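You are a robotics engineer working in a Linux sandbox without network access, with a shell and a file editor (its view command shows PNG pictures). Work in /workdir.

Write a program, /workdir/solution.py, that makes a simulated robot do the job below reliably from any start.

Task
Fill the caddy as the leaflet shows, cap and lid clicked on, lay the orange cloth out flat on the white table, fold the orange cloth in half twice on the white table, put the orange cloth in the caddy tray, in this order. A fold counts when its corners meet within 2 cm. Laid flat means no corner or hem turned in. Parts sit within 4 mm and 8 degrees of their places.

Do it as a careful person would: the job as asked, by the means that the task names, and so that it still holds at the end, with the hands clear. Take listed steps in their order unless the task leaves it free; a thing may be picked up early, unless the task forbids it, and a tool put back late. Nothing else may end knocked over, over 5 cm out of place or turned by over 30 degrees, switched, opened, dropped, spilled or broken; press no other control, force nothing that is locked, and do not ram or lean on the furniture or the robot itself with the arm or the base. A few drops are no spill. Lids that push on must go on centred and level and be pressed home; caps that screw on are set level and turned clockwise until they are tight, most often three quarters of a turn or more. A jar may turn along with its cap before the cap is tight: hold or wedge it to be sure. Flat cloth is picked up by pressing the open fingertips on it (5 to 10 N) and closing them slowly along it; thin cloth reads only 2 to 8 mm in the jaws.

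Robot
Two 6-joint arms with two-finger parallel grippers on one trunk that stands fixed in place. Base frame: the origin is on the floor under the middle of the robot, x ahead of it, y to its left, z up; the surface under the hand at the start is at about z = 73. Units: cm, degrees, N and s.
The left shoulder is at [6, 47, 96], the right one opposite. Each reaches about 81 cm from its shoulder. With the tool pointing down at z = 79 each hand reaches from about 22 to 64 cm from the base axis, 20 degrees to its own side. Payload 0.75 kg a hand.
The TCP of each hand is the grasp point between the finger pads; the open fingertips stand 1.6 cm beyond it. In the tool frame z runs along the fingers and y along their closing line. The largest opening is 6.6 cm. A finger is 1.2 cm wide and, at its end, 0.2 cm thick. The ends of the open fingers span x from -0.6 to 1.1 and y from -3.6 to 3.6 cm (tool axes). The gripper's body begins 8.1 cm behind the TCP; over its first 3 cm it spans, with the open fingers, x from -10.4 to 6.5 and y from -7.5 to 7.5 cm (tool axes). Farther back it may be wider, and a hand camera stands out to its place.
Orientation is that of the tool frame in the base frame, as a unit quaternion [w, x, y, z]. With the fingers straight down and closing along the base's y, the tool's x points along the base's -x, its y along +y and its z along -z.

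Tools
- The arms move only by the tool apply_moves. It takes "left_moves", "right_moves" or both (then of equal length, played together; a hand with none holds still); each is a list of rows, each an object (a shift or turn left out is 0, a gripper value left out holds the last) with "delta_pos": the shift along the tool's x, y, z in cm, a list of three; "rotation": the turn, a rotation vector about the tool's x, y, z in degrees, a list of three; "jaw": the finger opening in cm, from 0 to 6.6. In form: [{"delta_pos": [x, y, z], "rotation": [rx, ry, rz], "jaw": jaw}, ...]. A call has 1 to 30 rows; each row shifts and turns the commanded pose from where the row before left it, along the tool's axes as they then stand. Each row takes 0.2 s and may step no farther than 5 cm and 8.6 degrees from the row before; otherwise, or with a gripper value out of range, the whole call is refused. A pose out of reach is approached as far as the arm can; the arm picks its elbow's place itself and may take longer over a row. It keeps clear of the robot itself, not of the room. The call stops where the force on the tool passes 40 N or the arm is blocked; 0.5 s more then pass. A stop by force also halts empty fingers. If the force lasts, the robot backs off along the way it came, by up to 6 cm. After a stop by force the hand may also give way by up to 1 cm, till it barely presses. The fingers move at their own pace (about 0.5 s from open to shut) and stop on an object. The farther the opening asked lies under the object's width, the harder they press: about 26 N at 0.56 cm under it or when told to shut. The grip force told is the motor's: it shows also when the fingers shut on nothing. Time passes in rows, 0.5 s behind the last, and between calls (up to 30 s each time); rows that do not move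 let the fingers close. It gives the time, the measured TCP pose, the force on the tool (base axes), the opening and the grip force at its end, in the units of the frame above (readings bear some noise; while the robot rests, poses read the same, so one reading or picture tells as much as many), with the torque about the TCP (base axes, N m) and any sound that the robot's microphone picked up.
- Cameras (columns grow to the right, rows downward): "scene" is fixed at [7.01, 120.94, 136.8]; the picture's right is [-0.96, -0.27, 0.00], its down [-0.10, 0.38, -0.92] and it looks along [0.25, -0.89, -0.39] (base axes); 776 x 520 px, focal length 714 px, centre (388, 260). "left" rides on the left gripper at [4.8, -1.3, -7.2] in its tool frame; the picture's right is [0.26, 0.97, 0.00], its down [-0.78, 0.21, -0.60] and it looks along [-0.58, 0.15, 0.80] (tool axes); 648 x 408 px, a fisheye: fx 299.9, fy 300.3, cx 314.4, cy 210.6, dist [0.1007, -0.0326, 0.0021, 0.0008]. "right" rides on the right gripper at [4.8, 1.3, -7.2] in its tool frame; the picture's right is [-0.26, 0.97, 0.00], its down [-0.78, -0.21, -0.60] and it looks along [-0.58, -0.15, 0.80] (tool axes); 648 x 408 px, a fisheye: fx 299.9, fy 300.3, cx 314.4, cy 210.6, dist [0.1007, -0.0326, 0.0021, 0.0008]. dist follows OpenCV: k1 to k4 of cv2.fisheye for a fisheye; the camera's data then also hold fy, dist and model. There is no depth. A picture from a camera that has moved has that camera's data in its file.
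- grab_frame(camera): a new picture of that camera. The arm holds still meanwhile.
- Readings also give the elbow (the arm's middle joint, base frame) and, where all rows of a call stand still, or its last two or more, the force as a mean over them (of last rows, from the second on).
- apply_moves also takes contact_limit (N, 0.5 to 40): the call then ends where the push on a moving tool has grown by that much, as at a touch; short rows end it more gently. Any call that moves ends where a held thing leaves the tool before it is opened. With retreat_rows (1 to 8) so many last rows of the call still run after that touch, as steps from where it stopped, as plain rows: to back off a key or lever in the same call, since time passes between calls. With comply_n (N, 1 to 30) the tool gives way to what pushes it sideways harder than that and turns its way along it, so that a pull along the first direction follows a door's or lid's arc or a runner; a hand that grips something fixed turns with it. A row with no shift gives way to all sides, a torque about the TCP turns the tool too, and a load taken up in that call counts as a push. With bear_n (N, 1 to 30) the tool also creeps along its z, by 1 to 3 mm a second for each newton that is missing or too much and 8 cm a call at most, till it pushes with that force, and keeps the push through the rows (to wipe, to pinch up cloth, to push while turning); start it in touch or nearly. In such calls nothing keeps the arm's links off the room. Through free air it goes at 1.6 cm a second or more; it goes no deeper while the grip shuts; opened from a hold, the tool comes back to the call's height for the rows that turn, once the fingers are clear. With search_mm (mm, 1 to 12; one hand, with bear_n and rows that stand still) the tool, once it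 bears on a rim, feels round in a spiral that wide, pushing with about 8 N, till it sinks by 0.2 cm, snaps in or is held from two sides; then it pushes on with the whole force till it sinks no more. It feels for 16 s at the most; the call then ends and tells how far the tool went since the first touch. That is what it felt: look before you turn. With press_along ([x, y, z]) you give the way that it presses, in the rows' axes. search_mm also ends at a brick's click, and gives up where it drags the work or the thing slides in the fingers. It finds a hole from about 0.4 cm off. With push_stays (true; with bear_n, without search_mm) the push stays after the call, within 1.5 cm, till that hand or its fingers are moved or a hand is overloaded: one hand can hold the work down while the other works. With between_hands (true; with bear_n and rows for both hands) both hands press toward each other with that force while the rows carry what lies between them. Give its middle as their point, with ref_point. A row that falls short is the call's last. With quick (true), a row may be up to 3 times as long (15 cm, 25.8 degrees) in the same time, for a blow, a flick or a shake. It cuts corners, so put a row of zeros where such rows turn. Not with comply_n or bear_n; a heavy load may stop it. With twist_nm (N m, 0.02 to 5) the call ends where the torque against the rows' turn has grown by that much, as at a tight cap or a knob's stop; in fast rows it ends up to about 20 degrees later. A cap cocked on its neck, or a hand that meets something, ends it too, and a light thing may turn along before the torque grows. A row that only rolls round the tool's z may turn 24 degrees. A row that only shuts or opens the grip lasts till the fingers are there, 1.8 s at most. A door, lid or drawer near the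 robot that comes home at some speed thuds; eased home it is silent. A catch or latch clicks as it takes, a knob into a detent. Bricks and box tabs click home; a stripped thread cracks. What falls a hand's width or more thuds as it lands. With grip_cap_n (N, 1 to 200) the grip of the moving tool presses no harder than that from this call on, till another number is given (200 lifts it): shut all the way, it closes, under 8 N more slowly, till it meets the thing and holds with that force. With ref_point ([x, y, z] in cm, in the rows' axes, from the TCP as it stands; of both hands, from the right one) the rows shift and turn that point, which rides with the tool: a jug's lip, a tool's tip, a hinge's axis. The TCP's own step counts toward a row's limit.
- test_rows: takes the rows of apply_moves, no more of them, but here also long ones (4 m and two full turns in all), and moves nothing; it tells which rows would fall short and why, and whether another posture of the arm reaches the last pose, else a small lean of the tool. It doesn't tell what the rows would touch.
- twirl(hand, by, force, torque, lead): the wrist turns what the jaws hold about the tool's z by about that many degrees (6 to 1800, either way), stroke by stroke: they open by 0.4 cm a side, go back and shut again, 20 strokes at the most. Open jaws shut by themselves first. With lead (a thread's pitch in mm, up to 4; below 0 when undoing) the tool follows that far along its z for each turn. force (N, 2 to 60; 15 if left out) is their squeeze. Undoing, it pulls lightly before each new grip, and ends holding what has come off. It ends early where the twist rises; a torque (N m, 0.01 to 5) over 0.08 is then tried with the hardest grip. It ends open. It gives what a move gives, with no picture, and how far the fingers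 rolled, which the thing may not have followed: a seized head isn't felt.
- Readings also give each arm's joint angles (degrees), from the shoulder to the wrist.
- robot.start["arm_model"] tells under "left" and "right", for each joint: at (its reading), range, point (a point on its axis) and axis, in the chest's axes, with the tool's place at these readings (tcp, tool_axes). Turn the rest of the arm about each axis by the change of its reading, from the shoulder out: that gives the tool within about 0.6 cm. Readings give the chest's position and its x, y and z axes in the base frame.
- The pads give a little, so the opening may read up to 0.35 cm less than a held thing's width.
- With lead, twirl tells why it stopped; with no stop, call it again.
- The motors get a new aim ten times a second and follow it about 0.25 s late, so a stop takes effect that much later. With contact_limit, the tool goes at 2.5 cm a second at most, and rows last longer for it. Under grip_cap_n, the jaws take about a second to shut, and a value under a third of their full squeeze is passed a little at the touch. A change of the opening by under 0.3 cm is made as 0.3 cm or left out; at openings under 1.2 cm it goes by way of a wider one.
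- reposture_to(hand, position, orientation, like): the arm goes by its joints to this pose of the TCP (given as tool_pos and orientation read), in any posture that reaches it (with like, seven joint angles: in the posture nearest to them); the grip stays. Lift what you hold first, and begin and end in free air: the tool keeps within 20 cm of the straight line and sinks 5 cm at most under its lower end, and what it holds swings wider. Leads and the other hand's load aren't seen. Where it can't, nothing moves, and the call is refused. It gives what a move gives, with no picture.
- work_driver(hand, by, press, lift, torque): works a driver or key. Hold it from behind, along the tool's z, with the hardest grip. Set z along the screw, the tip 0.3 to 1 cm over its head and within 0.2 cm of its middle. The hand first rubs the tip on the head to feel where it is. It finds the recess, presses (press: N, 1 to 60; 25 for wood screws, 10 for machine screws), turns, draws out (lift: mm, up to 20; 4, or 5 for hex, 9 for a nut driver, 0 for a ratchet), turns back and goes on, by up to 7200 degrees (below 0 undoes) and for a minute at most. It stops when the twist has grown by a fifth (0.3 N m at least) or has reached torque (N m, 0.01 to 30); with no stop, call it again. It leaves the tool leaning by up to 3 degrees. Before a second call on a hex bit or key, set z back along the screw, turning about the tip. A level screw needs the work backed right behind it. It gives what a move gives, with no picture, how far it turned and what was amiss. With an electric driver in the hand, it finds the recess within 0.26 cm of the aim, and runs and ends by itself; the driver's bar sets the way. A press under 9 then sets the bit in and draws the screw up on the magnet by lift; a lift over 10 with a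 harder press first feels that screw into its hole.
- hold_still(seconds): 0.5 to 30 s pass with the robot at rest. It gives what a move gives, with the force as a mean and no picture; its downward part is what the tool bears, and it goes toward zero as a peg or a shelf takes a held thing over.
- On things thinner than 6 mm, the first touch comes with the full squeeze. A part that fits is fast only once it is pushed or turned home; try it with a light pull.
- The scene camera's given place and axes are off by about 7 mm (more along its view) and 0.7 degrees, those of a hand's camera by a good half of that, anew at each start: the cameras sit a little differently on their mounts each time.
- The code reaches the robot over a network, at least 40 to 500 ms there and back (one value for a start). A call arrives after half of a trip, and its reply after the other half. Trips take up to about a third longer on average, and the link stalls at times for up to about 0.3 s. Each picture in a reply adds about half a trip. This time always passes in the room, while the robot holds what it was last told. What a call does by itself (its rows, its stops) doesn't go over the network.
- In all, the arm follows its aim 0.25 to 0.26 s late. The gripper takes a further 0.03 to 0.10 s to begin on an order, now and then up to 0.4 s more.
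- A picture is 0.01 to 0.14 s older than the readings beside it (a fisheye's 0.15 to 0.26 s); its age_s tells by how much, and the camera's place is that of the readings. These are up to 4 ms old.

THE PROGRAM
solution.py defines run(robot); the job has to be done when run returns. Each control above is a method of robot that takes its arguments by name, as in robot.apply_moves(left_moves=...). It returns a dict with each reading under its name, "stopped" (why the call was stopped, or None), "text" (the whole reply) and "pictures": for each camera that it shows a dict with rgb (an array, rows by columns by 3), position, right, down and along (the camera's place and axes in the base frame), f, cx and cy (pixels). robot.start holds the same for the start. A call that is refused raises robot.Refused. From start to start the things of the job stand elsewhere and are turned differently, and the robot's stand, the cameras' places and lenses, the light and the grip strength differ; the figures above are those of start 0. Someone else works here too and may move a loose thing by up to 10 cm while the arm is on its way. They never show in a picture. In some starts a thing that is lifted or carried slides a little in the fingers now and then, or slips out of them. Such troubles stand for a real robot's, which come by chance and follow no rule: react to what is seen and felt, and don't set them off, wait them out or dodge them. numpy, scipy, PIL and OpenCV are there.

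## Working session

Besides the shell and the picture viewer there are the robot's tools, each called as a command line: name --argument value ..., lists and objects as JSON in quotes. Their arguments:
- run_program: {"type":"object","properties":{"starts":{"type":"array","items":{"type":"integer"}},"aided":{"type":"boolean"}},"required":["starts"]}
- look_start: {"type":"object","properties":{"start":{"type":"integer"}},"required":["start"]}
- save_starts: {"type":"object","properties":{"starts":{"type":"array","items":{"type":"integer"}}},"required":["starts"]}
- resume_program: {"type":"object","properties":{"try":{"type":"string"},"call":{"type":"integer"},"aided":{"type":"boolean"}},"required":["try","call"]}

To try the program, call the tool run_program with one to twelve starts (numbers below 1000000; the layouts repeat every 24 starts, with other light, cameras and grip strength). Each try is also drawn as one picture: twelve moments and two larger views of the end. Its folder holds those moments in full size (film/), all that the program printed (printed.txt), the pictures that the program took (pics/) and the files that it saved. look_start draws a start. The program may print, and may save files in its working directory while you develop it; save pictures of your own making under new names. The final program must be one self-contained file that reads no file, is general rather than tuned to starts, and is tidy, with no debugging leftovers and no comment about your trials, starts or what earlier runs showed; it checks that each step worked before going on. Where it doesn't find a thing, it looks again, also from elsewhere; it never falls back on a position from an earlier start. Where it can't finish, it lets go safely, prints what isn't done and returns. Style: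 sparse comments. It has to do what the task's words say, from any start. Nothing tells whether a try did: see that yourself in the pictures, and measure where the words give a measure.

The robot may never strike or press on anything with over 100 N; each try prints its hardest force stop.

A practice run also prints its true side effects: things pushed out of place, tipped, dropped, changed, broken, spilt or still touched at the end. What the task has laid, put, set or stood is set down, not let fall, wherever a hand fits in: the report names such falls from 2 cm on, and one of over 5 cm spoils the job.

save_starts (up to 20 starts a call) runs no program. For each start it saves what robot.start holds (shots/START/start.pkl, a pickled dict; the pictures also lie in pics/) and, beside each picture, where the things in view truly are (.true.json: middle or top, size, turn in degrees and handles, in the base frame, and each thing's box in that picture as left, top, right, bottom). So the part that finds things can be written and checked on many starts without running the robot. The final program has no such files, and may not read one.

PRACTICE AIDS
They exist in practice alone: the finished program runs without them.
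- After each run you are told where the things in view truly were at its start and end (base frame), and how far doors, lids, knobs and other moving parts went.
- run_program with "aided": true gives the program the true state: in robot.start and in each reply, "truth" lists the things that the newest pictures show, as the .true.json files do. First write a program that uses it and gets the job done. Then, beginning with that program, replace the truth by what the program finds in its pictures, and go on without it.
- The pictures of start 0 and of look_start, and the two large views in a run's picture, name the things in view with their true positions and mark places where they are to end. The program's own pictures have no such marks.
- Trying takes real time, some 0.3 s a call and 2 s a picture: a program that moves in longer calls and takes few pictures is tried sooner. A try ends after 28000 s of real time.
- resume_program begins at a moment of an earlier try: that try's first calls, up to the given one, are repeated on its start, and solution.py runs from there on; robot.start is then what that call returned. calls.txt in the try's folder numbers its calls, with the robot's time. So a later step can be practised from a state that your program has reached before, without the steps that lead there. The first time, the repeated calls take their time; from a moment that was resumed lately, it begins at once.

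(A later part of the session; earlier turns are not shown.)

```bash
cd /workdir; cat src/f_sheet.py src/g_cloth.py
```

```text
# ---------------------------------------------------------------- the cloth as seen from above

SIDE = 27.0


def across(v):
    return vec(-v[1], v[0])


def angle_between(a, b):
    return abs(wrap(heading(a) - heading(b)))


def line_through(points):
    middle = points.mean(0)
    along = np.linalg.svd(points - middle, full_matrices=False)[2][0]
    return middle, along * np.sign(along @ (points[-1] - points[0]))


class Corner:
    """A convex corner of an outline. Its sides lead ahead and back along the outline and stay straight for runs."""

    def __init__(self, outline, index):
        self.index, self.sides, self.runs, middles = index, [], [], []
        for way in (1, -1):
            points = outline[(index + way * np.arange(len(outline) // 2)) % len(outline)]
            end = 14
            for _ in range(4):
                middle, along = line_through(points[3:min(max(end - 3, 14), 40)])
                end = 3 + int(np.argmax(np.r_[np.abs((points[3:] - middle) @ across(along)) > 0.7, True]))
            middles.append(middle)
            self.sides.append(along)
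            self.runs.append(norm(points[end - 1] - points[0]))
        self.angle = angle_between(*self.sides)
        self.p = outline[index]
        meet = middles[0] + self.sides[0] * np.linalg.lstsq(np.column_stack(self.sides), middles[1] - middles[0], None)[0][0]
        self.blunt = norm(meet - self.p)
        if self.blunt < 1.2:
            self.p = meet
        self.trueness = math.exp(-((self.angle - 88) / 18) ** 2 - (self.blunt / 1.2) ** 2) * min(1, min(self.runs) / 6)


class Sheet:
    """The cloth's outline. Each later group of views overrides the earlier ones where it sees."""
    CELL, STEP, LOW = 0.2, 0.25, vec(18, -62)

    def __init__(self, *groups, level=TABLE + 0.15):
        grid = self.LOW + self.CELL * np.moveaxis(np.indices((290, 580)), 0, -1)
        points = np.dstack([grid, np.full(grid.shape[:2], level)])
        shown = np.full(grid.shape[:2], np.nan, np.float32)
        for views in groups:
            least = np.fmin.reduce([self.cloth_in(view, points) for view in views])
            shown = np.where(np.isnan(least), shown, least)
        self.unseen = np.isnan(shown)
        labels, n = ndimage.label(cv2.morphologyEx((shown > 0.42).view(np.uint8), cv2.MORPH_OPEN, np.ones((3, 3), np.uint8)))
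        sizes = np.bincount(labels.ravel(), minlength=2)[1:]
        self.found = sizes.max() * self.CELL ** 2 > 12
        self.corners, self.whole = [], False
        if not self.found:
            return
        self.mask = ndimage.binary_fill_holes(labels == 1 + sizes.argmax())
        self.mask |= (shown > 0.42) & ndimage.binary_dilation(self.mask, iterations=3)
        self.whole = not (ndimage.binary_dilation(self.mask, iterations=2) & ~self.mask & self.unseen).any()
        self.area = self.mask.sum() * self.CELL ** 2
        self.middle = grid[self.mask].mean(0)
        self.inside = np.float32(self.CELL * np.where(self.mask, ndimage.distance_transform_edt(self.mask) - 0.5,
                                                      0.5 - ndimage.distance_transform_edt(~self.mask)))
        contours = cv2.findContours(self.mask.view(np.uint8), cv2.RETR_EXTERNAL, cv2.CHAIN_APPROX_NONE)[0]
        ring = self.LOW + self.CELL * ndimage.gaussian_filter1d(max(contours, key=len)[:, 0, ::-1] * 1.0, 1, 0, mode='wrap')
        if cv2.contourArea(np.float32(ring), True) < 0:
            ring = ring[::-1]
        ring = np.vstack([ring, ring[:1]])
        along = np.r_[0, np.cumsum(np.linalg.norm(np.diff(ring, axis=0), axis=1))]
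        self.outline = np.column_stack([np.interp(np.arange(0, along[-1], self.STEP), along, c) for c in ring.T])
        ahead, back = np.roll(self.outline, -9, 0) - self.outline, self.outline - np.roll(self.outline, 9, 0)
        bend = wrap(np.degrees(np.arctan2(ahead[:, 1], ahead[:, 0]) - np.arctan2(back[:, 1], back[:, 0])))
        peaks = (bend > 28) & (bend == ndimage.maximum_filter1d(bend, 15, mode='wrap'))
        self.corners = [Corner(self.outline, k) for k in np.flatnonzero(peaks)]

    @staticmethod
    def cloth_in(view, points):
        """How orange each point looks; not a number where something dark or the picture's edge hides it."""
        hue, saturation, value = np.moveaxis(view.hsv, -1, 0)
        orange = saturation * np.clip(2 - np.abs(wrap(hue - COLOURS['orange'][0])) / 9, 0, 1)
        dark = cv2.dilate(((value < 0.42) & (saturation < 0.3)).view(np.uint8), np.ones((5, 5), np.uint8)) > 0
        px = view.pixels(points)
        hidden = (sample(dark.view(np.uint8), px, cv2.INTER_NEAREST) > 0) | ~view.sees(px)
        return np.where(hidden, np.nan, sample(np.float32(orange), px))

    def depth(self, points):
        """How far points lie inside the outline."""
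        return sample(self.inside, ((np.asarray(points) - self.LOW) / self.CELL)[..., ::-1])

    def between(self, a, b):
        """The outline from one corner ahead to another."""
        return np.roll(self.outline, -a.index, 0)[:(b.index - a.index) % len(self.outline) + 1]

    def corner_near(self, p, within):
        near = [c for c in self.corners if norm(c.p - p) < within]
        return min(near, key=lambda c: norm(c.p - p) + abs(c.angle - 88) / 30, default=None)

    def quad(self):
        """The four corners that span most of the cloth, anticlockwise, and how far the outline strays from them."""
        if len(self.corners) < 4:
            return None, 99.0
        best = max(itertools.combinations(self.corners, 4), key=lambda cs: cv2.contourArea(np.float32([c.p for c in cs])))
        stray = max(np.abs((self.between(a, b) - a.p) @ across(unit(b.p - a.p))).max()
                    for a, b in zip(best, best[1:] + best[:1]))
        return np.array([c.p for c in best]), stray


# ---------------------------------------------------------------- laying out and folding

class Pinch:
    def __init__(self, arm, q, opening, cost):
        self.arm, self.q, self.opening, self.cost = arm, q, opening, cost
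        self.spot = tip_of(q)[:2]
        self.corner = None


class ClothWork:
    OPENING, FORCE, PACE = 4.0, 7, 0.45

    def __init__(self, cell):
        self.cell, self.left, self.right = cell, cell.left, cell.right
        self.front, self.back, right_end, left_end = cell.free_table()
        self.y = float(np.clip(0, right_end + 20, max(right_end + 20, left_end - 24)))
        self.far = min(self.back - 3, 6 + math.sqrt(68 ** 2 - (35 + abs(self.y)) ** 2))
        self.views, self.held_at, self.middle = [], None, vec(self.front + 26, self.y - 5)

    def survey(self):
        for _ in range(2):
            target = at(np.clip(self.middle, (38, self.y - 4), (50, self.y + 4)), TABLE)
            self.cell.go({arm: [raised(arm.aim, max(0, 80 - arm.aim[2])),
                                arm.viewing(target, 48, -85 * arm.sign, (0, -7 * arm.sign))]
                          for arm in self.cell.arms}, step=4.8, jaw=6.6, rest=1)
            self.views = [[self.right.look()]]
            sheet = Sheet(*self.views)
            if not sheet.whole:
                self.views.insert(0, [self.left.look()])
                sheet = Sheet(*self.views)
            if sheet.found:
                self.middle = sheet.middle
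                if sheet.whole:
                    break
        if not sheet.found:
            raise Trouble('the cloth was not found')
        return sheet

    def plan_pinch(self, arm, sheet, spot, closing, opening, spin=0.0, turns=range(-90, 90, 15), others=(), margin=0.7):
        """The best pinch near a spot with both fingertips on the cloth, or None.

        closing: the heading that the fingers should close along; spin: how far the hand will be turned after.
        """
        balls = np.vstack([self.cell.obstacles(), *[hand_balls(q) for q in others]])
        middles = spot + np.moveaxis(np.mgrid[-7:7.1:0.2, -7:7.1:0.2], 0, -1).reshape(-1, 2)
        best = None
        for off in turns:
            line = toward(closing + off)
            ends = [s * (opening / 2 + 0.1) * line + t * across(line) for s in (-1, 1) for t in (-0.5, 0.5)]
            inside = np.min([sheet.depth(middles + end) for end in ends], axis=0)
            costs = np.linalg.norm(middles - spot, axis=1) + 5 * np.maximum(margin - inside, 0) + 0.02 * abs(off)
            p = at(middles[costs.argmin()], TABLE)
            for yaw in (arm.yaw_at(p, closing + off + s) for s in (-90, 90)):
                for lean in sorted(range(-36, 37, 3), key=abs):
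                    cost = costs.min() + 0.02 * abs(lean) + 0.006 * abs(yaw + spin)
                    if best and cost > best.cost or abs(yaw + spin - arm.azimuth(vec(42, self.y))) > 150:
                        break
                    q = tip_pose(p, yaw, lean * toward(yaw))
                    if arm.spare(q) > 0.8 and min(clearance(raised(q, z), opening, balls) for z in (0, 4)) > 0.8:
                        best = Pinch(arm, q, opening, cost)
                        break
        return best

    def hover(self, pinches):
        ways = {}
        for pinch in pinches:
            over = pinch.arm.eased(raised(pinch.q, 10))
            ways[pinch.arm] = [raised(over, np.clip(pinch.arm.aim[2] - over[2], 0, 7)), over]
        self.cell.go(ways, step=4.8, jaw=6.6, rest=1)

    def settings(self, plan, attempt):
        return plan.opening + 0.5 * attempt, self.FORCE + 1.5 * attempt, self.PACE

    def pinch(self, plan, spot, margin=0.7):
        """Looks closely from above the planned pinch, then presses and closes. Gives the pinch that holds, or None."""
        arm = plan.arm
        for attempt in range(3):
            sheet = Sheet(*self.views, [arm.look()])
            opening, force, pace = self.settings(plan, attempt)
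            corner = sheet.corner_near(spot, 3.0)
            spot = corner.p if corner else spot
            pinch = sheet.found and self.plan_pinch(arm, sheet, spot, plan.q[3] + 90, opening, -plan.q[3], (0, -15, 15),
                                                    margin=margin + 0.2 * attempt)
            if not pinch:
                return None
            q = pinch.q - np.r_[0.2 * toward(arm.azimuth(pinch.q)), 0, 0, 0, 0]
            arm.go(raised(q, 5), raised(q, 0.6), jaw=opening)
            arm.press(force, rest=4, jaws=np.r_[np.linspace(opening, 0, int(opening / pace) + 1)[1:], 0, 0])
            self.note_pinch(pinch, sheet, attempt)
            if 0.08 < arm.gap < 1.4:
                pinch.spot, pinch.corner = arm.tip[:2], spot
                return pinch
            arm.go(raised(pinch.q, 3), jaw=2.0)
            self.hover([pinch])
        return None

    def note_pinch(self, *a):
        pass

    def release(self, pinches):
        self.cell.play({p.arm: [{'jaw': float(j), 'delta_pos': [0, 0, -0.002]} for j in np.linspace(0.8, p.opening + 0.5, 3)]
                        + p.arm.rows([raised(p.arm.aim, z) for z in (0, 1.5, 3.5, 7)]) for p in pinches})

    def plan_pair(self, sheet, a, b):
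        """Pinches at two spots, the left hand's first, and the turn that sets them side by side."""
        a, b = (a, b) if a[1] > b[1] else (b, a)
        spin = wrap(90 - heading(a - b))
        first = self.plan_pinch(self.left, sheet, a, heading(a - b), self.OPENING, spin)
        second = first and self.plan_pinch(self.right, sheet, b, heading(a - b), self.OPENING, spin, others=[first.q])
        if second and norm(first.spot - second.spot) > 8 and max(first.cost, second.cost) < 8:
            return (first, second), (a, b), spin
        return None

    def choices(self, sheet, again):
        """Pairs of spots to lift the cloth by, the likeliest first. again: the edge held last is to be preferred."""
        pairs = []
        for a, b in itertools.permutations(sheet.corners, 2):
            length, line = norm(b.p - a.p), unit(b.p - a.p)
            edge = sheet.between(a, b)
            stray = np.abs((edge - a.p) @ across(line)).max()
            if self.held_at is not None and 13 < length < SIDE + 2.5 and stray < 2.5 and len(edge) * sheet.STEP < 1.3 * length:
                was_held = max(abs(a.p[0] - self.held_at), abs(b.p[0] - self.held_at)) < 7
                if sheet.area < 0.7 * SIDE ** 2:
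                    score = length / SIDE + 0.3 * (a.trueness + b.trueness) - 0.12 * stray - was_held + 0.2 * abs(line[1])
                else:
                    score = (0.25 * min(length - 25.5, 0) + 0.3 * (a.trueness + b.trueness) - 0.1 * stray
                             + 0.2 * abs(line[1]) + 0.3 * was_held * (1 if again else -1) + 2)
                pairs.append((1 + score, a.p, b.p))
            elif length > 12 and a.index < b.index:
                spots = [c.p + np.clip(max(c.runs) - 3, 0, 4) * c.sides[int(np.argmax(c.runs))] for c in (a, b)]
                sharp = sum(np.clip((130 - c.angle) / 40, 0, 1) - 0.3 * min(c.blunt, 2) for c in (a, b))
                pairs.append((length / 40 + 0.2 * sharp + 0.2 * abs(line[1]), *spots))
        return [pair[1:] for pair in sorted(pairs, key=lambda pair: -pair[0])]

    def side_by_side(self, yaws, x, span, z):
        """Poses of both hands, leaned apart as far as they need to be."""
        for lean in range(0, 40, 4):
            poses = {arm: arm.tip_at(vec(x, self.y + arm.sign * span / 2, TABLE + z), yaw, (0, -arm.sign * lean))
                     for arm, yaw in yaws.items()}
            if clearance(poses[self.left], 0.2, hand_balls(poses[self.right])) > 2.5:
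                break
        return poses

    def carry(self, yaws, span, way, **options):
        poses = [self.side_by_side(yaws, x, span, z) for x, z in way]
        return self.cell.go({arm: [p[arm] for p in poses] for arm in yaws}, **options)

    def holding(self):
        return min(self.left.gap, self.right.gap) > 0.08

    WIPE = False

    def spread(self, sheet, plans, spots, spin):
        """Lifts the cloth by two spots, draws it taut and trails it onto the table."""
        self.hover(plans)
        pinches = []
        for plan, spot in zip(plans, spots):
            pinches.append(self.pinch(plan, spot))
            if not pinches[-1]:
                return self.release([p for p in pinches if p] or plans)
        a, b = (p.spot for p in pinches)
        yaws = {p.arm: p.q[3] + spin for p in pinches}
        span = norm(a - b) - 1.5
        near = self.front + 3
        # A nearly flat cloth is turned over, so that what was tucked under it trails behind and falls open.
        outward = ((sheet.middle - (a + b) / 2) @ across(unit(a - b)) > 2.5) != (sheet.area > 0.7 * SIDE ** 2)
        wipe = self.WIPE and sheet.area > 0.45 * SIDE ** 2
        outward |= wipe
        start, end = (self.front - 1, min(self.far - 1.5, self.front + 31)) if outward else (self.far, near)
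        aloft = max(start, self.front + 6)
        high = self.side_by_side(yaws, aloft, span, 30)
        self.cell.go({arm: [raised(arm.aim, 8), (raised(arm.aim, 30) + q) / 2, q] for arm, q in high.items()})
        while span < 37 and self.holding():
            wanted = span + 2.5
            self.carry(yaws, wanted, [(aloft, 30)])
            span = min(wanted, norm(self.left.tip - self.right.tip) + 0.5)
            self.note_stretch(wanted, span)
            if wanted - span > 0.7:
                span -= 1.2
                break
        self.note_hang()
        hang = np.interp(span, (25, 33), (25.5, 19))
        arch = ((0, 1.1), (0.04, 0.92), (0.23, 0.88), (0.44, 0.76), (0.64, 0.59), (0.8, 0.39), (0.92, 0.2), (0.98, 0.06), (1, 0.015))
        way = [(start + share * (end - start), hang * z) for share, z in arch]
        if wipe and self.holding():
            self.carry(yaws, span, [(self.front - 3.5, 30), (self.front - 3.5, 30), (self.front - 3.5, 17)], step=2.5)
            self.note_hang()
            way = [(self.front + 15, 16)] + way[4:]
        if self.holding() and self.carry(yaws, span, way, step=3) is None:
            self.held_at = end
            self.middle = vec(end - np.sign(end - start) * hang / 2, self.y)
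        else:
            self.carry(yaws, span, [(self.front + 17, 2)])
            self.held_at, self.middle = None, vec(self.front + 17, self.y)
        self.release(pinches)

    def note_stretch(self, *a):
        pass

    def note_hang(self, *a):
        pass

    def shake_out(self, sheet):
        """Lifts the cloth by one corner and trails it across the middle of the table."""
        plans = [(self.plan_pinch(arm, sheet, c.p, heading(sum(c.sides)) + 90, self.OPENING), c)
                 for c in sheet.corners for arm in self.cell.arms]
        plans = [(plan, c) for plan, c in plans if plan]
        if not plans:
            raise Trouble('the cloth is out of reach')
        plan, corner = min(plans, key=lambda pc: pc[0].cost + pc[1].angle / 30)
        arm = plan.arm
        self.hover([plan])
        pinch = self.pinch(plan, corner.p)
        if pinch:
            way = [arm.tip_at(vec(self.front + x, self.y + arm.sign * y, TABLE + z)) for x, y, z in
                   ((19, -8, 38), (19, -6, 31), (17, 8, 17), (15, 16, 4), (14.5, 17, 0.4))]
            self.cell.park(*[other for other in self.cell.arms if other is not arm])
            arm.go(raised(arm.aim, 8), raised(arm.aim, 22), *way)
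            self.release([pinch])
            self.middle = vec(self.front + 17, self.y)
        self.held_at = None

    def is_flat(self, sheet):
        corners, stray = sheet.quad()
        if stray > 2.0 or sheet.area < 0.9 * SIDE ** 2:
            return False
        sides = np.linalg.norm(corners - np.roll(corners, 1, 0), axis=1)
        return sides.min() > SIDE - 2.5 and np.linalg.norm(corners[:2] - corners[2:], axis=1).min() > 1.414 * SIDE - 3

    def lay_flat(self):
        areas, again = [], True
        for _ in range(14):
            sheet = self.survey()
            if self.is_flat(sheet):
                return sheet
            areas.append(sheet.area)
            plan = next(filter(None, (self.plan_pair(sheet, a, b) for a, b in self.choices(sheet, again)[:8])), None)
            stuck = len(areas) > 2 and max(areas[-2:]) < min(areas[-3] + 40, 0.6 * SIDE ** 2)
            if plan and not stuck:
                self.spread(sheet, *plan)
                again = not again or sheet.area < 0.7 * SIDE ** 2
            else:
                self.shake_out(sheet)
                areas = []
        raise Trouble('the cloth would not lie flat')

    FOLD_LEAN = 20

    def first_fold(self, sheet):
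        """Takes the far edge over to the near one."""
        corners = sheet.quad()[0]
        order = corners[np.argsort(corners[:, 0])]
        near, far = (pair[np.argsort(-pair[:, 1])] for pair in (order[:2], order[2:]))
        closing = heading(far[0] - far[1])
        plans = [self.plan_pinch(arm, sheet, p, closing, self.OPENING, turns=(0, -15, 15, -30, 30))
                 for arm, p in zip(self.cell.arms, far)]
        self.hover(plans)
        pinches = [self.pinch(plan, p) for plan, p in zip(plans, far)]
        if not all(pinches):
            return self.release([p for p in pinches if p] or plans)
        targets = [target + pinch.corner - source for pinch, source, target in zip(pinches, far, near)]

        def look_again(pinch, target):
            corner = Sheet([pinch.arm.look()]).corner_near(target, 2.5)
            return corner.p if corner else target

        self.fold_over(pinches, targets, unit(near.mean(0) - far.mean(0)), look_again)
        self.middle = (3 * near.mean(0) + far.mean(0)) / 4

    def fold_over(self, pinches, targets, way, look_again):
        def pose_at(pinch, p, z, lean):
            return pinch.arm.tip_at(at(p, TABLE + z), pinch.q[3], -lean * way)

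        def landing(pinch, target):
            inset = pinch.spot - pinch.corner
            return target + inset - 2 * (inset @ way) * way

        ends = [landing(*pair) for pair in zip(pinches, targets)]
        arch = ((0.03, 3), (0.15, 6.5), (0.35, 9.3), (0.55, 9.8), (0.72, 7.5), (0.83, 5))
        self.cell.go({p.arm: [pose_at(p, p.spot + s * (end - p.spot), z, 5) for s, z in arch]
                      for p, end in zip(pinches, ends)}, step=2.5, rest=1)
        seen = [look_again(*pair) for pair in zip(pinches, targets)]
        ends = [landing(*pair) for pair in zip(pinches, seen)]
        self.note_fold(pinches, ends, targets, seen)
        above = {p.arm: pose_at(p, end, 1.6, self.FOLD_LEAN) for p, end in zip(pinches, ends)}
        self.cell.go({p.arm: [pose_at(p, end - 1.5 * way, 3, self.FOLD_LEAN), above[p.arm]]
                      for p, end in zip(pinches, ends)}, step=2)
        self.cell.go({arm: [raised(q, -1.1) + 0.7 * arm.miss(q)] for arm, q in above.items()}, rest=1)
        self.note_fold(pinches, ends, None, None)
        self.release(pinches)

    def note_fold(self, *a):
        pass

    WIDE = 5.0

    @staticmethod
    def ends_of(sheet):
        """The middles of the right and the left end of a folded cloth."""
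        corners = cv2.boxPoints(cv2.minAreaRect(np.float32(sheet.outline))).astype(float)
        order = corners[np.argsort(corners[:, 1])]
        return order[:2].mean(0), order[2:].mean(0)

    def pinch_end(self, arm, sheet, spot, way):
        plan = self.plan_pinch(arm, sheet, spot, heading(way) + 90, self.WIDE, -arm.azimuth(spot), (0,), margin=1.2)
        self.hover([plan])
        return self.pinch(plan, spot, 1.2)

    def second_fold(self, sheet):
        """Takes one end over to the other."""
        ends = self.ends_of(sheet)
        arm = max(self.cell.arms, key=lambda arm: min(arm.spare(tip_pose(at(p, TABLE), arm.azimuth(p))) for p in ends))
        target, source = ends[::-arm.sign]
        way = unit(target - source)
        self.cell.park(*[other for other in self.cell.arms if other is not arm])
        pinch = self.pinch_end(arm, sheet, source, way)
        if pinch:
            self.fold_over([pinch], [target], way, lambda pinch, target: pinch.arm.look() and target)
            self.middle = (3 * target + source) / 4
        return arm

    def stow(self, sheet, folder):
        arm, caddy = self.right, self.cell.caddy
        loose, spine = self.ends_of(sheet)[::-folder.sign]
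        way = unit(spine - loose)
        self.cell.park(self.left)
        pinch = self.pinch_end(arm, sheet, spine, way)
        if pinch:
            side = np.sign(way[1])
            yaw = pinch.q[3] + wrap(caddy.yaw + 90 * side - heading(way))
            poses = [arm.tip_at(caddy.world([0, side * y, z]), yaw) for y, z in
                     ((-6.5, 18), (-6.5, 13.5), (-4, 11.8), (0, 9), (3, 5.5), (5, 1.2))]
            arm.go(arm.tip_at(at(pinch.spot - 3 * way, TABLE + 8), pinch.q[3]),
                   arm.tip_at(at(pinch.spot - 9 * way, TABLE + 18), pinch.q[3]), poses[0], step=3, rest=1)
            self.note_hang()
            arm.go(*poses[1:], step=2)
            self.release([pinch])
```

```bash
cd /workdir; cat exp/common.py exp/clothlog.py exp/res.py exp/scoop.py exp/f1.py exp/f4.py mk.sh tmp/dev.py
```

```text
import pickle, time, os


class Logged:
    def __init__(self, robot):
        self._r = robot; self.start = robot.start; self.Refused = robot.Refused
        self._f = open('log.pkl', 'wb'); self.n = 0; self.t0 = time.time(); self.last = robot.start; self.truth = {}
        self._dump('start', {}, robot.start)
    def _dump(self, name, kw, r):
        r = dict(r)
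        for t in r.get('truth') or []: self.truth[t['name']] = t
        if r.get('pictures'):
            r['pictures'] = {c: dict(p, rgb=None) for c, p in r['pictures'].items()}
        pickle.dump((self.n, name, kw, r, time.time() - self.t0), self._f); self._f.flush()
    def __getattr__(self, name):
        fn = getattr(self._r, name)
        def call(**kw):
            r = fn(**kw); self.n += 1; self.last = r
            self._dump(name, kw, r)
            if r.get('stopped') or 'out of reach' in r['text']: note(self.n, 'STOP', (r.get('stopped') or '')[:90] or [l for l in r['text'].split(chr(10)) if 'out of reach' in l][0][:20])
            return r
        return call

np.set_printoptions(precision=2, suppress=True, linewidth=170)
START = int(os.getcwd().split('start')[-1]) if 'start' in os.getcwd() else -1



_notes = open('notes.txt', 'w')
def note(*a):
    print(*[round(float(x), 2) if isinstance(x, (float, np.floating)) else x for x in a], file=_notes, flush=True)


def calibrate(c):
    """aided: caddy from the truth"""
    robot = c.robot
    t = robot.truth['caddy tray']; c.caddy = Caddy(t['top'][:2], t['yaw'] + 90)
    c.sight(c.right, c.first[c.right], 1.5, 3.5, 8)
    c.park(c.left)
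    for arm in (c.right, c.left):
        o = c.caddy.world([3, 0, 0])
        arm.go(c.facing(arm, vec(28, o[1] if arm is c.right else max(o[1] + 22, -8), 102), o), rest=1)
        v = arm.look()
        t = robot.truth['caddy tray']; c.caddy = Caddy(t['top'][:2], t['yaw'] + 90)
        ok = c.sight(arm, v, 0.6, 3.5, 8); arm.shift = np.zeros(3); v = arm.placed(v)
        c.sight(arm, v, 0.1, 2.0, 4)
        note(arm.side[0].upper(), ok, turn_of(arm.twist), arm.shift)
        c.park(arm)


def clear_parts(c):
    o = c.caddy.origin; last = None
    for n in ['screen spray', 'putty tin', 'spray cap', 'putty lid']:
        t = c.robot.truth.get(n)
        if t is None or t['centre'][1] < o[1] + 7: continue
        p = vec(*t['centre']); z = 77 if n == 'screen spray' else 72.9
        arm = c.right if p[1] < 0 else c.left
        if last not in (None, arm): c.park(last)
        last = arm
        q = arm.tip_at(at(p, z)); arm.go(raised(q, 14), raised(q, 3), q, jaw=6.6, step=4.8); arm.jaw(0, rest=1)
        g = arm.tip_at(vec(o[0] - 24, p[1], z + 14), None)
        arm.go(raised(q, 12), g, step=4.8); arm.jaw(6.6)


def cloth(robot):
    t = robot.truth['orange cloth']
    return np.array(t['own_corners']), t


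def aided_room(c):
    T = c.robot.truth; tb = T['white table']['top']; o = c.caddy.origin
    front = tb[0] - 32
    balls = [(16.5 - 2, y, 81, 2) for y in np.arange(-50, 50, 2.)]
    for e in (-9.2, 9.2):
        for u in np.arange(-9.2, 9.3, 1.0): balls += [(*c.caddy.world([u, e, 1.7]), 0.5), (*c.caddy.world([e, u, 1.7]), 0.5)]
    for (x, y, ri, ro, top), h in zip(Caddy.SOCKETS.values(), (4.6, 11.6, 11)):
        balls += [(*c.caddy.world([x, y, z]), ro) for z in np.arange(1, h - ro + 0.5, 1.0)]
    balls += [(front + 38 + 0.49 * h + 1, y, 73 + h, 1) for y in np.arange(o[1] - 10, o[1] + 44, 2) for h in np.arange(0, 27, 2)]
    balls += [(front + 25.4, o[1] + 74, 73, 11)]
    balls = np.array(balls)
    c.obstacles = lambda: balls
    c.free_table = lambda: (front, front + 37.5, o[1] + 9.5, o[1] + 62)

def plan_pic(v, x=(20, 66), y=(-32, 36), cell=0.16):
    g = np.stack(np.meshgrid(np.arange(x[1], x[0], -cell), np.arange(y[1], y[0], -cell), indexing='ij'), -1)
    px = v.pixels(np.dstack([g, np.full(g.shape[:2], 73.2)]))
    im = sample(v.rgb / v.white * 215, px); ok = v.sees(px)
    return np.clip(im, 0, 255)[:, :, ::-1], ok, lambda p: tuple(int(round(a)) for a in ((y[1] - p[1]) / cell, (x[1] - p[0]) / cell))


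class Watched(ClothWork):
    k = 0; im = None; used = None
    def save(self):
        if self.im is not None: cv2.imwrite('s%02d.png' % self.k, self.im)
    def dump(self):
        c = self.cell
        st = dict(arms={a.side: {k: v for k, v in vars(a).items() if k not in ('rig', 'mount')} for a in c.arms},
                  mounts={a.side: vars(a.mount) for a in c.arms}, caddy=(c.caddy.origin, c.caddy.yaw), truth=c.robot.truth,
                  work=dict(held_at=self.held_at, middle=self.middle))
        pickle.dump(st, open('state%03d.pkl' % c.robot.n, 'wb'))
    def survey(self):
        S = super().survey(); robot = self.cell.robot
        a, oa, f = plan_pic(self.views[-1][0], y=(self.y - 25, self.y + 25))
        self.im = np.ascontiguousarray(a.astype(np.uint8)); self.f = f; self.k += 1
        txt = ''
        if 'orange cloth' in robot.truth:
            C, t = cloth(robot); txt = '%.2f' % t['lies_open']
            for i, p in enumerate(C): cv2.circle(self.im, f(p), 3, [(255, 0, 0), (255, 255, 0), (255, 0, 255), (255, 255, 255)][i], -1 if p[2] < 73.22 else 1)
            note(robot.n, 'SURVEY', self.k, 'area', S.area / 729, 'open', txt, C.round(1).ravel(), 'flat', self.is_flat(S), 'stray', S.quad()[1])
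        else: note(robot.n, 'SURVEY', self.k, 'area', S.area / 729)
        for c in S.corners: cv2.circle(self.im, f(c.p), 1, (0, 200, 0), -1)
        cv2.putText(self.im, '%d/%d a%.2f %s' % (START, self.k, S.area / 729, txt), (4, 14), 0, .5, (0, 0, 255), 1)
        self.save(); self.dump()
        return S
    def note_pinch(self, p, sheet, attempt):
        arm = p.arm; line = toward(p.q[3] + 90) * p.opening / 2; t = arm.tip[:2]
        m = min(sheet.depth(t + line), sheet.depth(t - line))
        note(self.cell.robot.n, ' pinch', arm.side[0], attempt, p.spot.round(1), 'off', (arm.tip - at(p.spot, 73)).round(1), 'yaw', round(p.q[3]), 'lean', round(norm(p.q[4:])), 'op', p.opening, 'margin', float(m), 'GAP', arm.gap, self.used)
        col = (0, 0, 0) if arm.gap > 0.08 else (0, 0, 255)
        cv2.line(self.im, self.f(t + line), self.f(t - line), col, 1); cv2.putText(self.im, '%.2f' % arm.gap, self.f(t + (1.5, 2)), 0, .35, col, 1); self.save()
    def note_stretch(self, wanted, span):
        note('   stretch', wanted, span, self.left.gap, self.right.gap)
    def note_hang(self):
        self.right.look()
        if 'orange cloth' in self.cell.robot.truth: note(self.cell.robot.n, '   hang', self.right.tip.round(1), cloth(self.cell.robot)[0].ravel())
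    def note_fold(self, pinches, ends, targets, seen):
        for i, (p, e) in enumerate(zip(pinches, ends)):
            if seen is None: p.arm.look()
            note(self.cell.robot.n, '   fold', p.arm.side[0], 'tip', p.arm.tip.round(1), 'end', e.round(1), 'gap', p.arm.gap, *([] if seen is None else ['target', targets[i].round(1), 'seen', seen[i].round(1)]))
        if 'orange cloth' in self.cell.robot.truth: note('      ', cloth(self.cell.robot)[0].ravel())
    def shake_out(self, sheet):
        note('  SHAKE'); super().shake_out(sheet)

def restore(robot, path):
    st = pickle.load(open(path, 'rb'))
    c = object.__new__(Cell); c.robot = robot; c.heard = ''
    for side in ('left', 'right'):
        a = object.__new__(Arm); vars(a).update(st['arms'][side]); a.rig = c
        a.mount = object.__new__(Mount); vars(a.mount).update(st['mounts'][side])
        setattr(c, side, a)
    c.arms = (c.left, c.right); c.caddy = Caddy(*st['caddy'])
    for k, t in st['truth'].items(): robot.truth.setdefault(k, t)
    return c, st


def tell(c, label):
    note(c.robot.n, label, 'L', c.left.tip.round(1), c.left.gap, 'R', c.right.tip.round(1), c.right.gap, '|', ' '.join(str(p) for p in cloth(c.robot)[0]))

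def scoop_pose(p, way, yaw, lean, opening):
    rad = math.radians(lean)
    return tip_pose(at(p, TABLE) + opening / 2 * at(math.cos(rad) * way, math.sin(rad)), yaw, lean * way)


def lower_tip(arm):
    return min((arm.tip + s * arm.gap / 2 * arm.R[:, 1] for s in (-1, 1)), key=lambda p: p[2])


def scoop(c, arm, p, way, yaw, lean=25, depth=0.8, opening=3.5, sink=1.0, pics=True):
    q = scoop_pose(p - 1.6 * way, way, yaw, lean, opening)
    arm.go(raised(q, max(8, min(14, arm.aim[2] - q[2]))), raised(q, 4), raised(q, 0.8), jaw=opening, step=4.8)
    arm.press(5, rest=6)
    finger = lower_tip(arm)
    sheet = Sheet([arm.look()], level=finger[2] + 0.15)
    s = np.arange(0, 6, 0.1); inside = sheet.depth(finger[:2] + s[:, None] * way) > 0
    far = s[inside.argmax()] if inside.any() else 1.6
    lag = (arm.aim - arm.now)[:2] @ way
    arm.go(arm.aim + np.r_[(far + depth + 0.7 - lag) * way, 0.15, 0, 0, 0], step=0.5, rest=1)
    if pics: arm.look()
    tell(c, 'SCOOP %s lean %d op %.1f z %.2f far %.1f slid %.1f dz %.2f F %s' % (arm.side[0], lean, opening, finger[2], far, (lower_tip(arm) - finger)[:2] @ way, (lower_tip(arm) - finger)[2], arm.force.round()))
    n = int(opening / 0.6) + 1; drop = sink * opening / 2 * math.sin(math.radians(lean))
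    rows = arm.rows([raised(arm.aim, -drop * (k + 1) / n) for k in range(n)] + [raised(arm.aim, -drop)] * 2)
    c.play({arm: [dict(r, jaw=float(max(0, opening * (1 - (k + 1) / n)))) for k, r in enumerate(rows)]})
    if pics: arm.look()
    tell(c, '   shut')
    return arm.now


def unscoop(c, ways):
    c.go({arm: [arm.aim] for arm in ways}, jaw=1.3, rest=1)
    c.go({arm: [arm.aim + np.r_[-2.5 * way, 0.3, 0, 0, 0], arm.aim + np.r_[-3.5 * way, 3, 0, 0, 0], arm.aim + np.r_[-3.5 * way, 8, 0, 0, 0]] for arm, way in ways.items()}, step=1.5)

def raw_pinch(c, arm, q, opening, force, pace=0.5):
    arm.go(raised(q, 5), raised(q, 0.6), jaw=opening)
    jaws = np.linspace(opening, 0, int(opening / pace) + 1)[1:]
    c.play({arm: [{}] * 4}, bear_n=force, press_along=(-UP @ arm.R).tolist())
    z = arm.tip[2]
    rows = [{}] * 2 + [{'jaw': float(j), 'delta_pos': [0, 0, 0.002]} for j in jaws] + [{}] * 2
    c.play({arm: rows}, bear_n=force, press_along=(-UP @ arm.R).tolist())
    return z


def run(robot):
    robot = Logged(robot)
    c, st = restore(robot, {3: '/workdir/runs/010_start3/state068.pkl', 7: '/workdir/runs/010_start7/state083.pkl'}[START])
    aided_room(c)
    w = Watched(c); vars(w).update(st['work'])
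    sheet = w.survey()
    corners = sheet.quad()[0]
    order = corners[np.argsort(corners[:, 0])]
    near, far = (pair[np.argsort(-pair[:, 1])] for pair in (order[:2], order[2:]))
    way = unit(far.mean(0) - near.mean(0))
    plans = [w.plan_pinch(arm, sheet, p, heading(near[0] - near[1]), 3.6, turns=(0, -15, 15)) for arm, p in zip(c.arms, near)]
    w.hover(plans)
    pinches = [w.pinch(plan, p) for plan, p in zip(plans, near)]
    tell(c, 'pinched')
    T = 30 if START == 7 else 0
    back = max(-5, w.front + 1 - pinches[0].spot[0])
    for s, z, lean, pic in ((2, 6, 0, 0), (4, 16, 0.3, 0), (3, 27, 1, 1), (back, 27, 1, 0), (back + 1, 24, 1, 0), (-1, 21.5, 1, 1), (3, 19, 1, 0), (8, 15.5, 1, 1), (10, 12, 0.5, 1),
                            (8, 9, 0, 0), (4, 5.5, 0, 1), (1, 2.5, 0, 2), (0, 0.4, 0, 0)):
        c.go({p.arm: [p.arm.tip_at(at(p.spot + s * way, TABLE + z), p.q[3], -lean * T * way)] for p in pinches}, step=2.5)
        if pic: robot.grab_frame(camera='scene')
        if pic == 2: c.left.look(); c.right.look()
        tell(c, 's %d z %d' % (s, z))
    w.release(pinches); tell(c, 'released')
    w.middle = (3 * near.mean(0) + far.mean(0)) / 4
    sheet = w.survey()
    tests = {3: [(0, 4, 6), (1, 4, 15), (0, 4, 28), (1, 6.4, 10)], 7: [(0, 2.5, 10), (1, 6.4, 25), (0, 5, 3), (1, 2.5, 25)]}[START]
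    for k, opening, force in tests:
        arm = c.arms[k]
        C = cloth(robot)[0]; two = C[np.argsort(-arm.sign * C[:, 1])[:2]]
        spot = vec(two[:, 0].max() + 2.5, arm.sign * ((arm.sign * two[:, 1]).min() - opening / 2 - 1.5))
        q = arm.tip_at(at(spot, TABLE), 0)
        arm.go(raised(q, 12), jaw=opening, step=4.8)
        z = raw_pinch(c, arm, q, opening, force)
        tell(c, 'TEST op %.1f F %d z0 %.2f' % (opening, force, z))
        arm.go(raised(q, 6), rest=1); robot.grab_frame(camera='scene'); arm.look()
        tell(c, '   lifted')
        arm.go(raised(q, 0.4))
        w.release([Pinch(arm, q, opening, 0)])
        tell(c, '   released')
    w.survey()

def flat_tests(robot):
    c, st = restore(robot, '/workdir/runs/010_start3/state068.pkl')
    aided_room(c)
    w = Watched(c); vars(w).update(st['work'])
    L, R = c.arms
    tell(c, 'begin')
    for arm, x, lean, op, depth in ((L, 49, 25, 3.5, 0.8), (L, 43, 15, 4, 0), (R, 55, 25, 3.5, 0.8), (R, 49, 15, 4, 0), (R, 43, 25, 2.5, 0.8)):
        C = cloth(robot)[0]; a, b = (C[3], C[0]) if arm is L else (C[2], C[1])
        p = vec(x, np.interp(x, (a[0], b[0]), (a[1], b[1]))); way = vec(0, -arm.sign)
        q = scoop(c, arm, p, way, 0, lean, depth, op)
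        arm.go(raised(q, 4)); arm.look(); tell(c, '   lifted'); arm.go(raised(q, 0.2))
        unscoop(c, {arm: way}); arm.look(); tell(c, '   released')
    w.survey()
    for arm in (L, R):
        for k, roll in enumerate((-4, 4, -2, 2, 0)):
            q = tip_pose(vec(40 + 2.5 * k, arm.sign * (6 + 1.0 * (k % 2)), TABLE), 0, (0, roll))
            arm.go(raised(q, 8), raised(q, 4), raised(q, 0.6), jaw=4, step=4.8)
            arm.press(7, rest=4); z = arm.tip[2]; C0 = cloth(robot)[0]
            arm.press(7, jaws=np.r_[np.linspace(4, 0, 9)[1:], 0, 0]); C1 = cloth(robot)[0]
            note('PINCH', arm.side[0], 'roll', roll, 'read', arm.now[5], 'z', z, arm.tip[2], 'gap', arm.gap, 'left side', (C1 - C0)[[0, 3], 1], 'right side', (C1 - C0)[[1, 2], 1])
            arm.go(raised(arm.aim, 0.5)); c.play({arm: [{'jaw': float(j), 'delta_pos': [0, 0, 0.002]} for j in np.linspace(0.6, 4, 5)]})
            arm.go(raised(q, 8))
        c.park(arm)
    w.survey()


def strip_tests(robot):
    c, st = restore(robot, '/workdir/runs/011_start3/state048.pkl')
    aided_room(c)
    w = Watched(c); vars(w).update(st['work'])
    L, R = c.arms
    c.park(L)
    way = vec(0, 1)
    q = scoop(c, R, vec(42.5, -14.6), way, 0)
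    p0 = R.tip
    for s, z, lean, pic in ((1.5, 6, 25, 1), (4, 16, 15, 0), (3, 28, 0, 1), (-3, 28, 0, 0), (-3, 25, 0, 0), (0, 22.5, 0, 1), (4, 19.5, 0, 0), (9, 16, 10, 1), (11, 12.5, 20, 0), (8.5, 9, 25, 1), (4.5, 5.5, 25, 1)):
        R.go(R.tip_at(p0 + at(s * way, z), 0, lean * way), step=3); tell(c, 's %d z %d' % (s, z))
        if pic: R.look(); robot.grab_frame(camera='scene')
    C = cloth(robot)[0]; shift = (C[0] + C[3] - C[1] - C[2])[:2] / 2
    end = R.tip[:2] + shift
    R.go(R.tip_at(at(end + way, p0[2] + 2.5), 0, 25 * way), step=2); tell(c, 'near'); R.look()
    R.go(R.tip_at(at(end, p0[2] + 0.5), 0, 25 * way), step=2); tell(c, 'down'); R.look()
    unscoop(c, {R: way}); tell(c, 'released'); R.look()
    w.middle = end + 5 * way
    w.survey()


def run(robot):
    robot = Logged(robot)
    (flat_tests if robot.start['time'] < 200 else strip_tests)(robot)
#!/bin/bash
# usage: mk.sh file...  -> solution.py
cd /workdir; cat "$@" > solution.py; python3 -m py_compile solution.py && rm -rf __pycache__ && wc -l solution.py
import sys,glob,json,pickle,os
sys.path.insert(0,'/workdir/tmp')
from mont import mont
for _f in sorted(glob.glob('/workdir/src/[a-z]_*.py')): exec(compile(open(_f).read(),_f,'exec'))
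np.set_printoptions(precision=2,suppress=True,linewidth=170)
def pic(run,n,cam):
    c=json.load(open(f'{run}/pics/{n:03d}_{cam}.json')); c['rgb']=cv2.imread(f'{run}/pics/{n:03d}_{cam}.png')[:,:,::-1]; return c
def log(run):
    f=open(run+'/log.pkl','rb');o=[]
    while True:
        try:o.append(pickle.load(f))
        except Exception: return o
def shots(run,cam=None):
    """(n,cam,picture,last readings,truth) for each picture of a run"""
    files=sorted(glob.glob(run+'/pics/*.png'),key=lambda f:int(os.path.basename(f).split('_')[0]));o=[];last=None
    js=[(f,json.load(open(f[:-3]+'json'))) for f in files]; k=0
    for e in log(run):
        r=e[3]
        if 'left_tool_pos' in r: last=r
        for c,p in (r.get('pictures') or {}).items():
            m=[i for i,(f,j) in enumerate(js) if f.endswith(c+'.png') and np.allclose(j['position'],p['position']) and j['age_s']==p['age_s']]
            if not m: continue
            f=js.pop(m[0])[0]
            if cam and c!=cam: continue
            o.append((int(os.path.basename(f).split('_')[0]),c,dict(p,rgb=cv2.imread(f)[:,:,::-1]),last,{t['name']:t for t in r.get('truth',[])}))
    return o
def canvas(v,sc=1.5,g=0.75):
    return cv2.resize(np.clip((v.rgb[:,:,::-1]/255.)**g*290,0,255).astype(np.uint8),None,fx=sc,fy=sc,interpolation=cv2.INTER_CUBIC)
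def dots(im,px,sc=1.5,col=(0,255,0),r=1):
    for q in np.reshape(px,(-1,2)):
        if np.all(np.abs(q)<5000): cv2.circle(im,tuple(np.int32(((q+.5)*sc-.5)*16)),int(r*16),col,-1,cv2.LINE_AA,4)
def gn(res,x,its=3,c=1.0,nrob=None):
    x=np.array(x,float)
    for _ in range(its):
        r=res(x);J=np.column_stack([(res(x+1e-4*e)-r)/1e-4 for e in np.eye(len(x))]);d=np.zeros(len(x))
        for _ in range(6):
            m=r+J@d;w=1/(1+(m/c)**2)
            if nrob is not None:w[nrob:]=1
            H=J.T@(w[:,None]*J);d=-np.linalg.solve(H,J.T@(w*r))
        x=x+d
    return x,res(x),np.sqrt(np.diag(np.linalg.inv(H)))
def views_of(run, cams=('left','right'), aided_cal=True):
    """views of a run with the calibration redone from the true caddy"""
    class R0: pass
    L=log(run); rb=R0(); rb.start=L[0][3]; rig=Rig(rb); out=[]; done=set()
    for n,cam,p,r,T in shots(run):
        if cam not in cams: continue
        arm=getattr(rig,cam); arm.read(r); v=arm.placed(View(p)); v.n=n; v.cam=cam; v.T=T
        if cam not in done and 'caddy tray' in T and (cam=='right' or n>0):
            t=T['caddy tray']; cad=Caddy(t['top'][:2],t['yaw']+90); b=v.R,v.p
            if cad.locate(v,v.tool_p,1.0,3.5,8)[0]>0.45: arm.correct(v); arm.shift*=0; done.add(cam)
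            else: v.R,v.p=b
        out.append(v)
    return out
def plan_pic(v,x=(18,72),y=(-35,45),cell=0.2):
    g=np.stack(np.meshgrid(np.arange(x[1],x[0],-cell),np.arange(y[1],y[0],-cell),indexing='ij'),-1)
    px=v.pixels(np.dstack([g,np.full(g.shape[:2],73.2)]))
    im=sample(v.rgb/v.white*210,px)*(0.3+0.7*v.sees(px))[...,None]
    return np.ascontiguousarray(np.clip(im,0,255).astype(np.uint8)[:,:,::-1]), lambda p:np.stack([(y[1]-np.asarray(p)[...,1])/cell,(x[1]-np.asarray(p)[...,0])/cell],-1)
def resumed_views(run, state):
    """views of a resumed run, placed with the calibration in a state file"""
    st=pickle.load(open(state,'rb')); arms={}
    for side in ('left','right'):
        a=object.__new__(Arm); vars(a).update(st['arms'][side]); a.mount=object.__new__(Mount); vars(a.mount).update(st['mounts'][side]); arms[side]=a
    out=[]
    for n,cam,p,r,T in shots(run):
        if cam=='scene' or r is None: continue
        a=arms[cam]; a.read(r); v=a.placed(View(p)); v.n=n; v.cam=cam; v.T=T; v.gap=a.gap; out.append(v)
    return out
```

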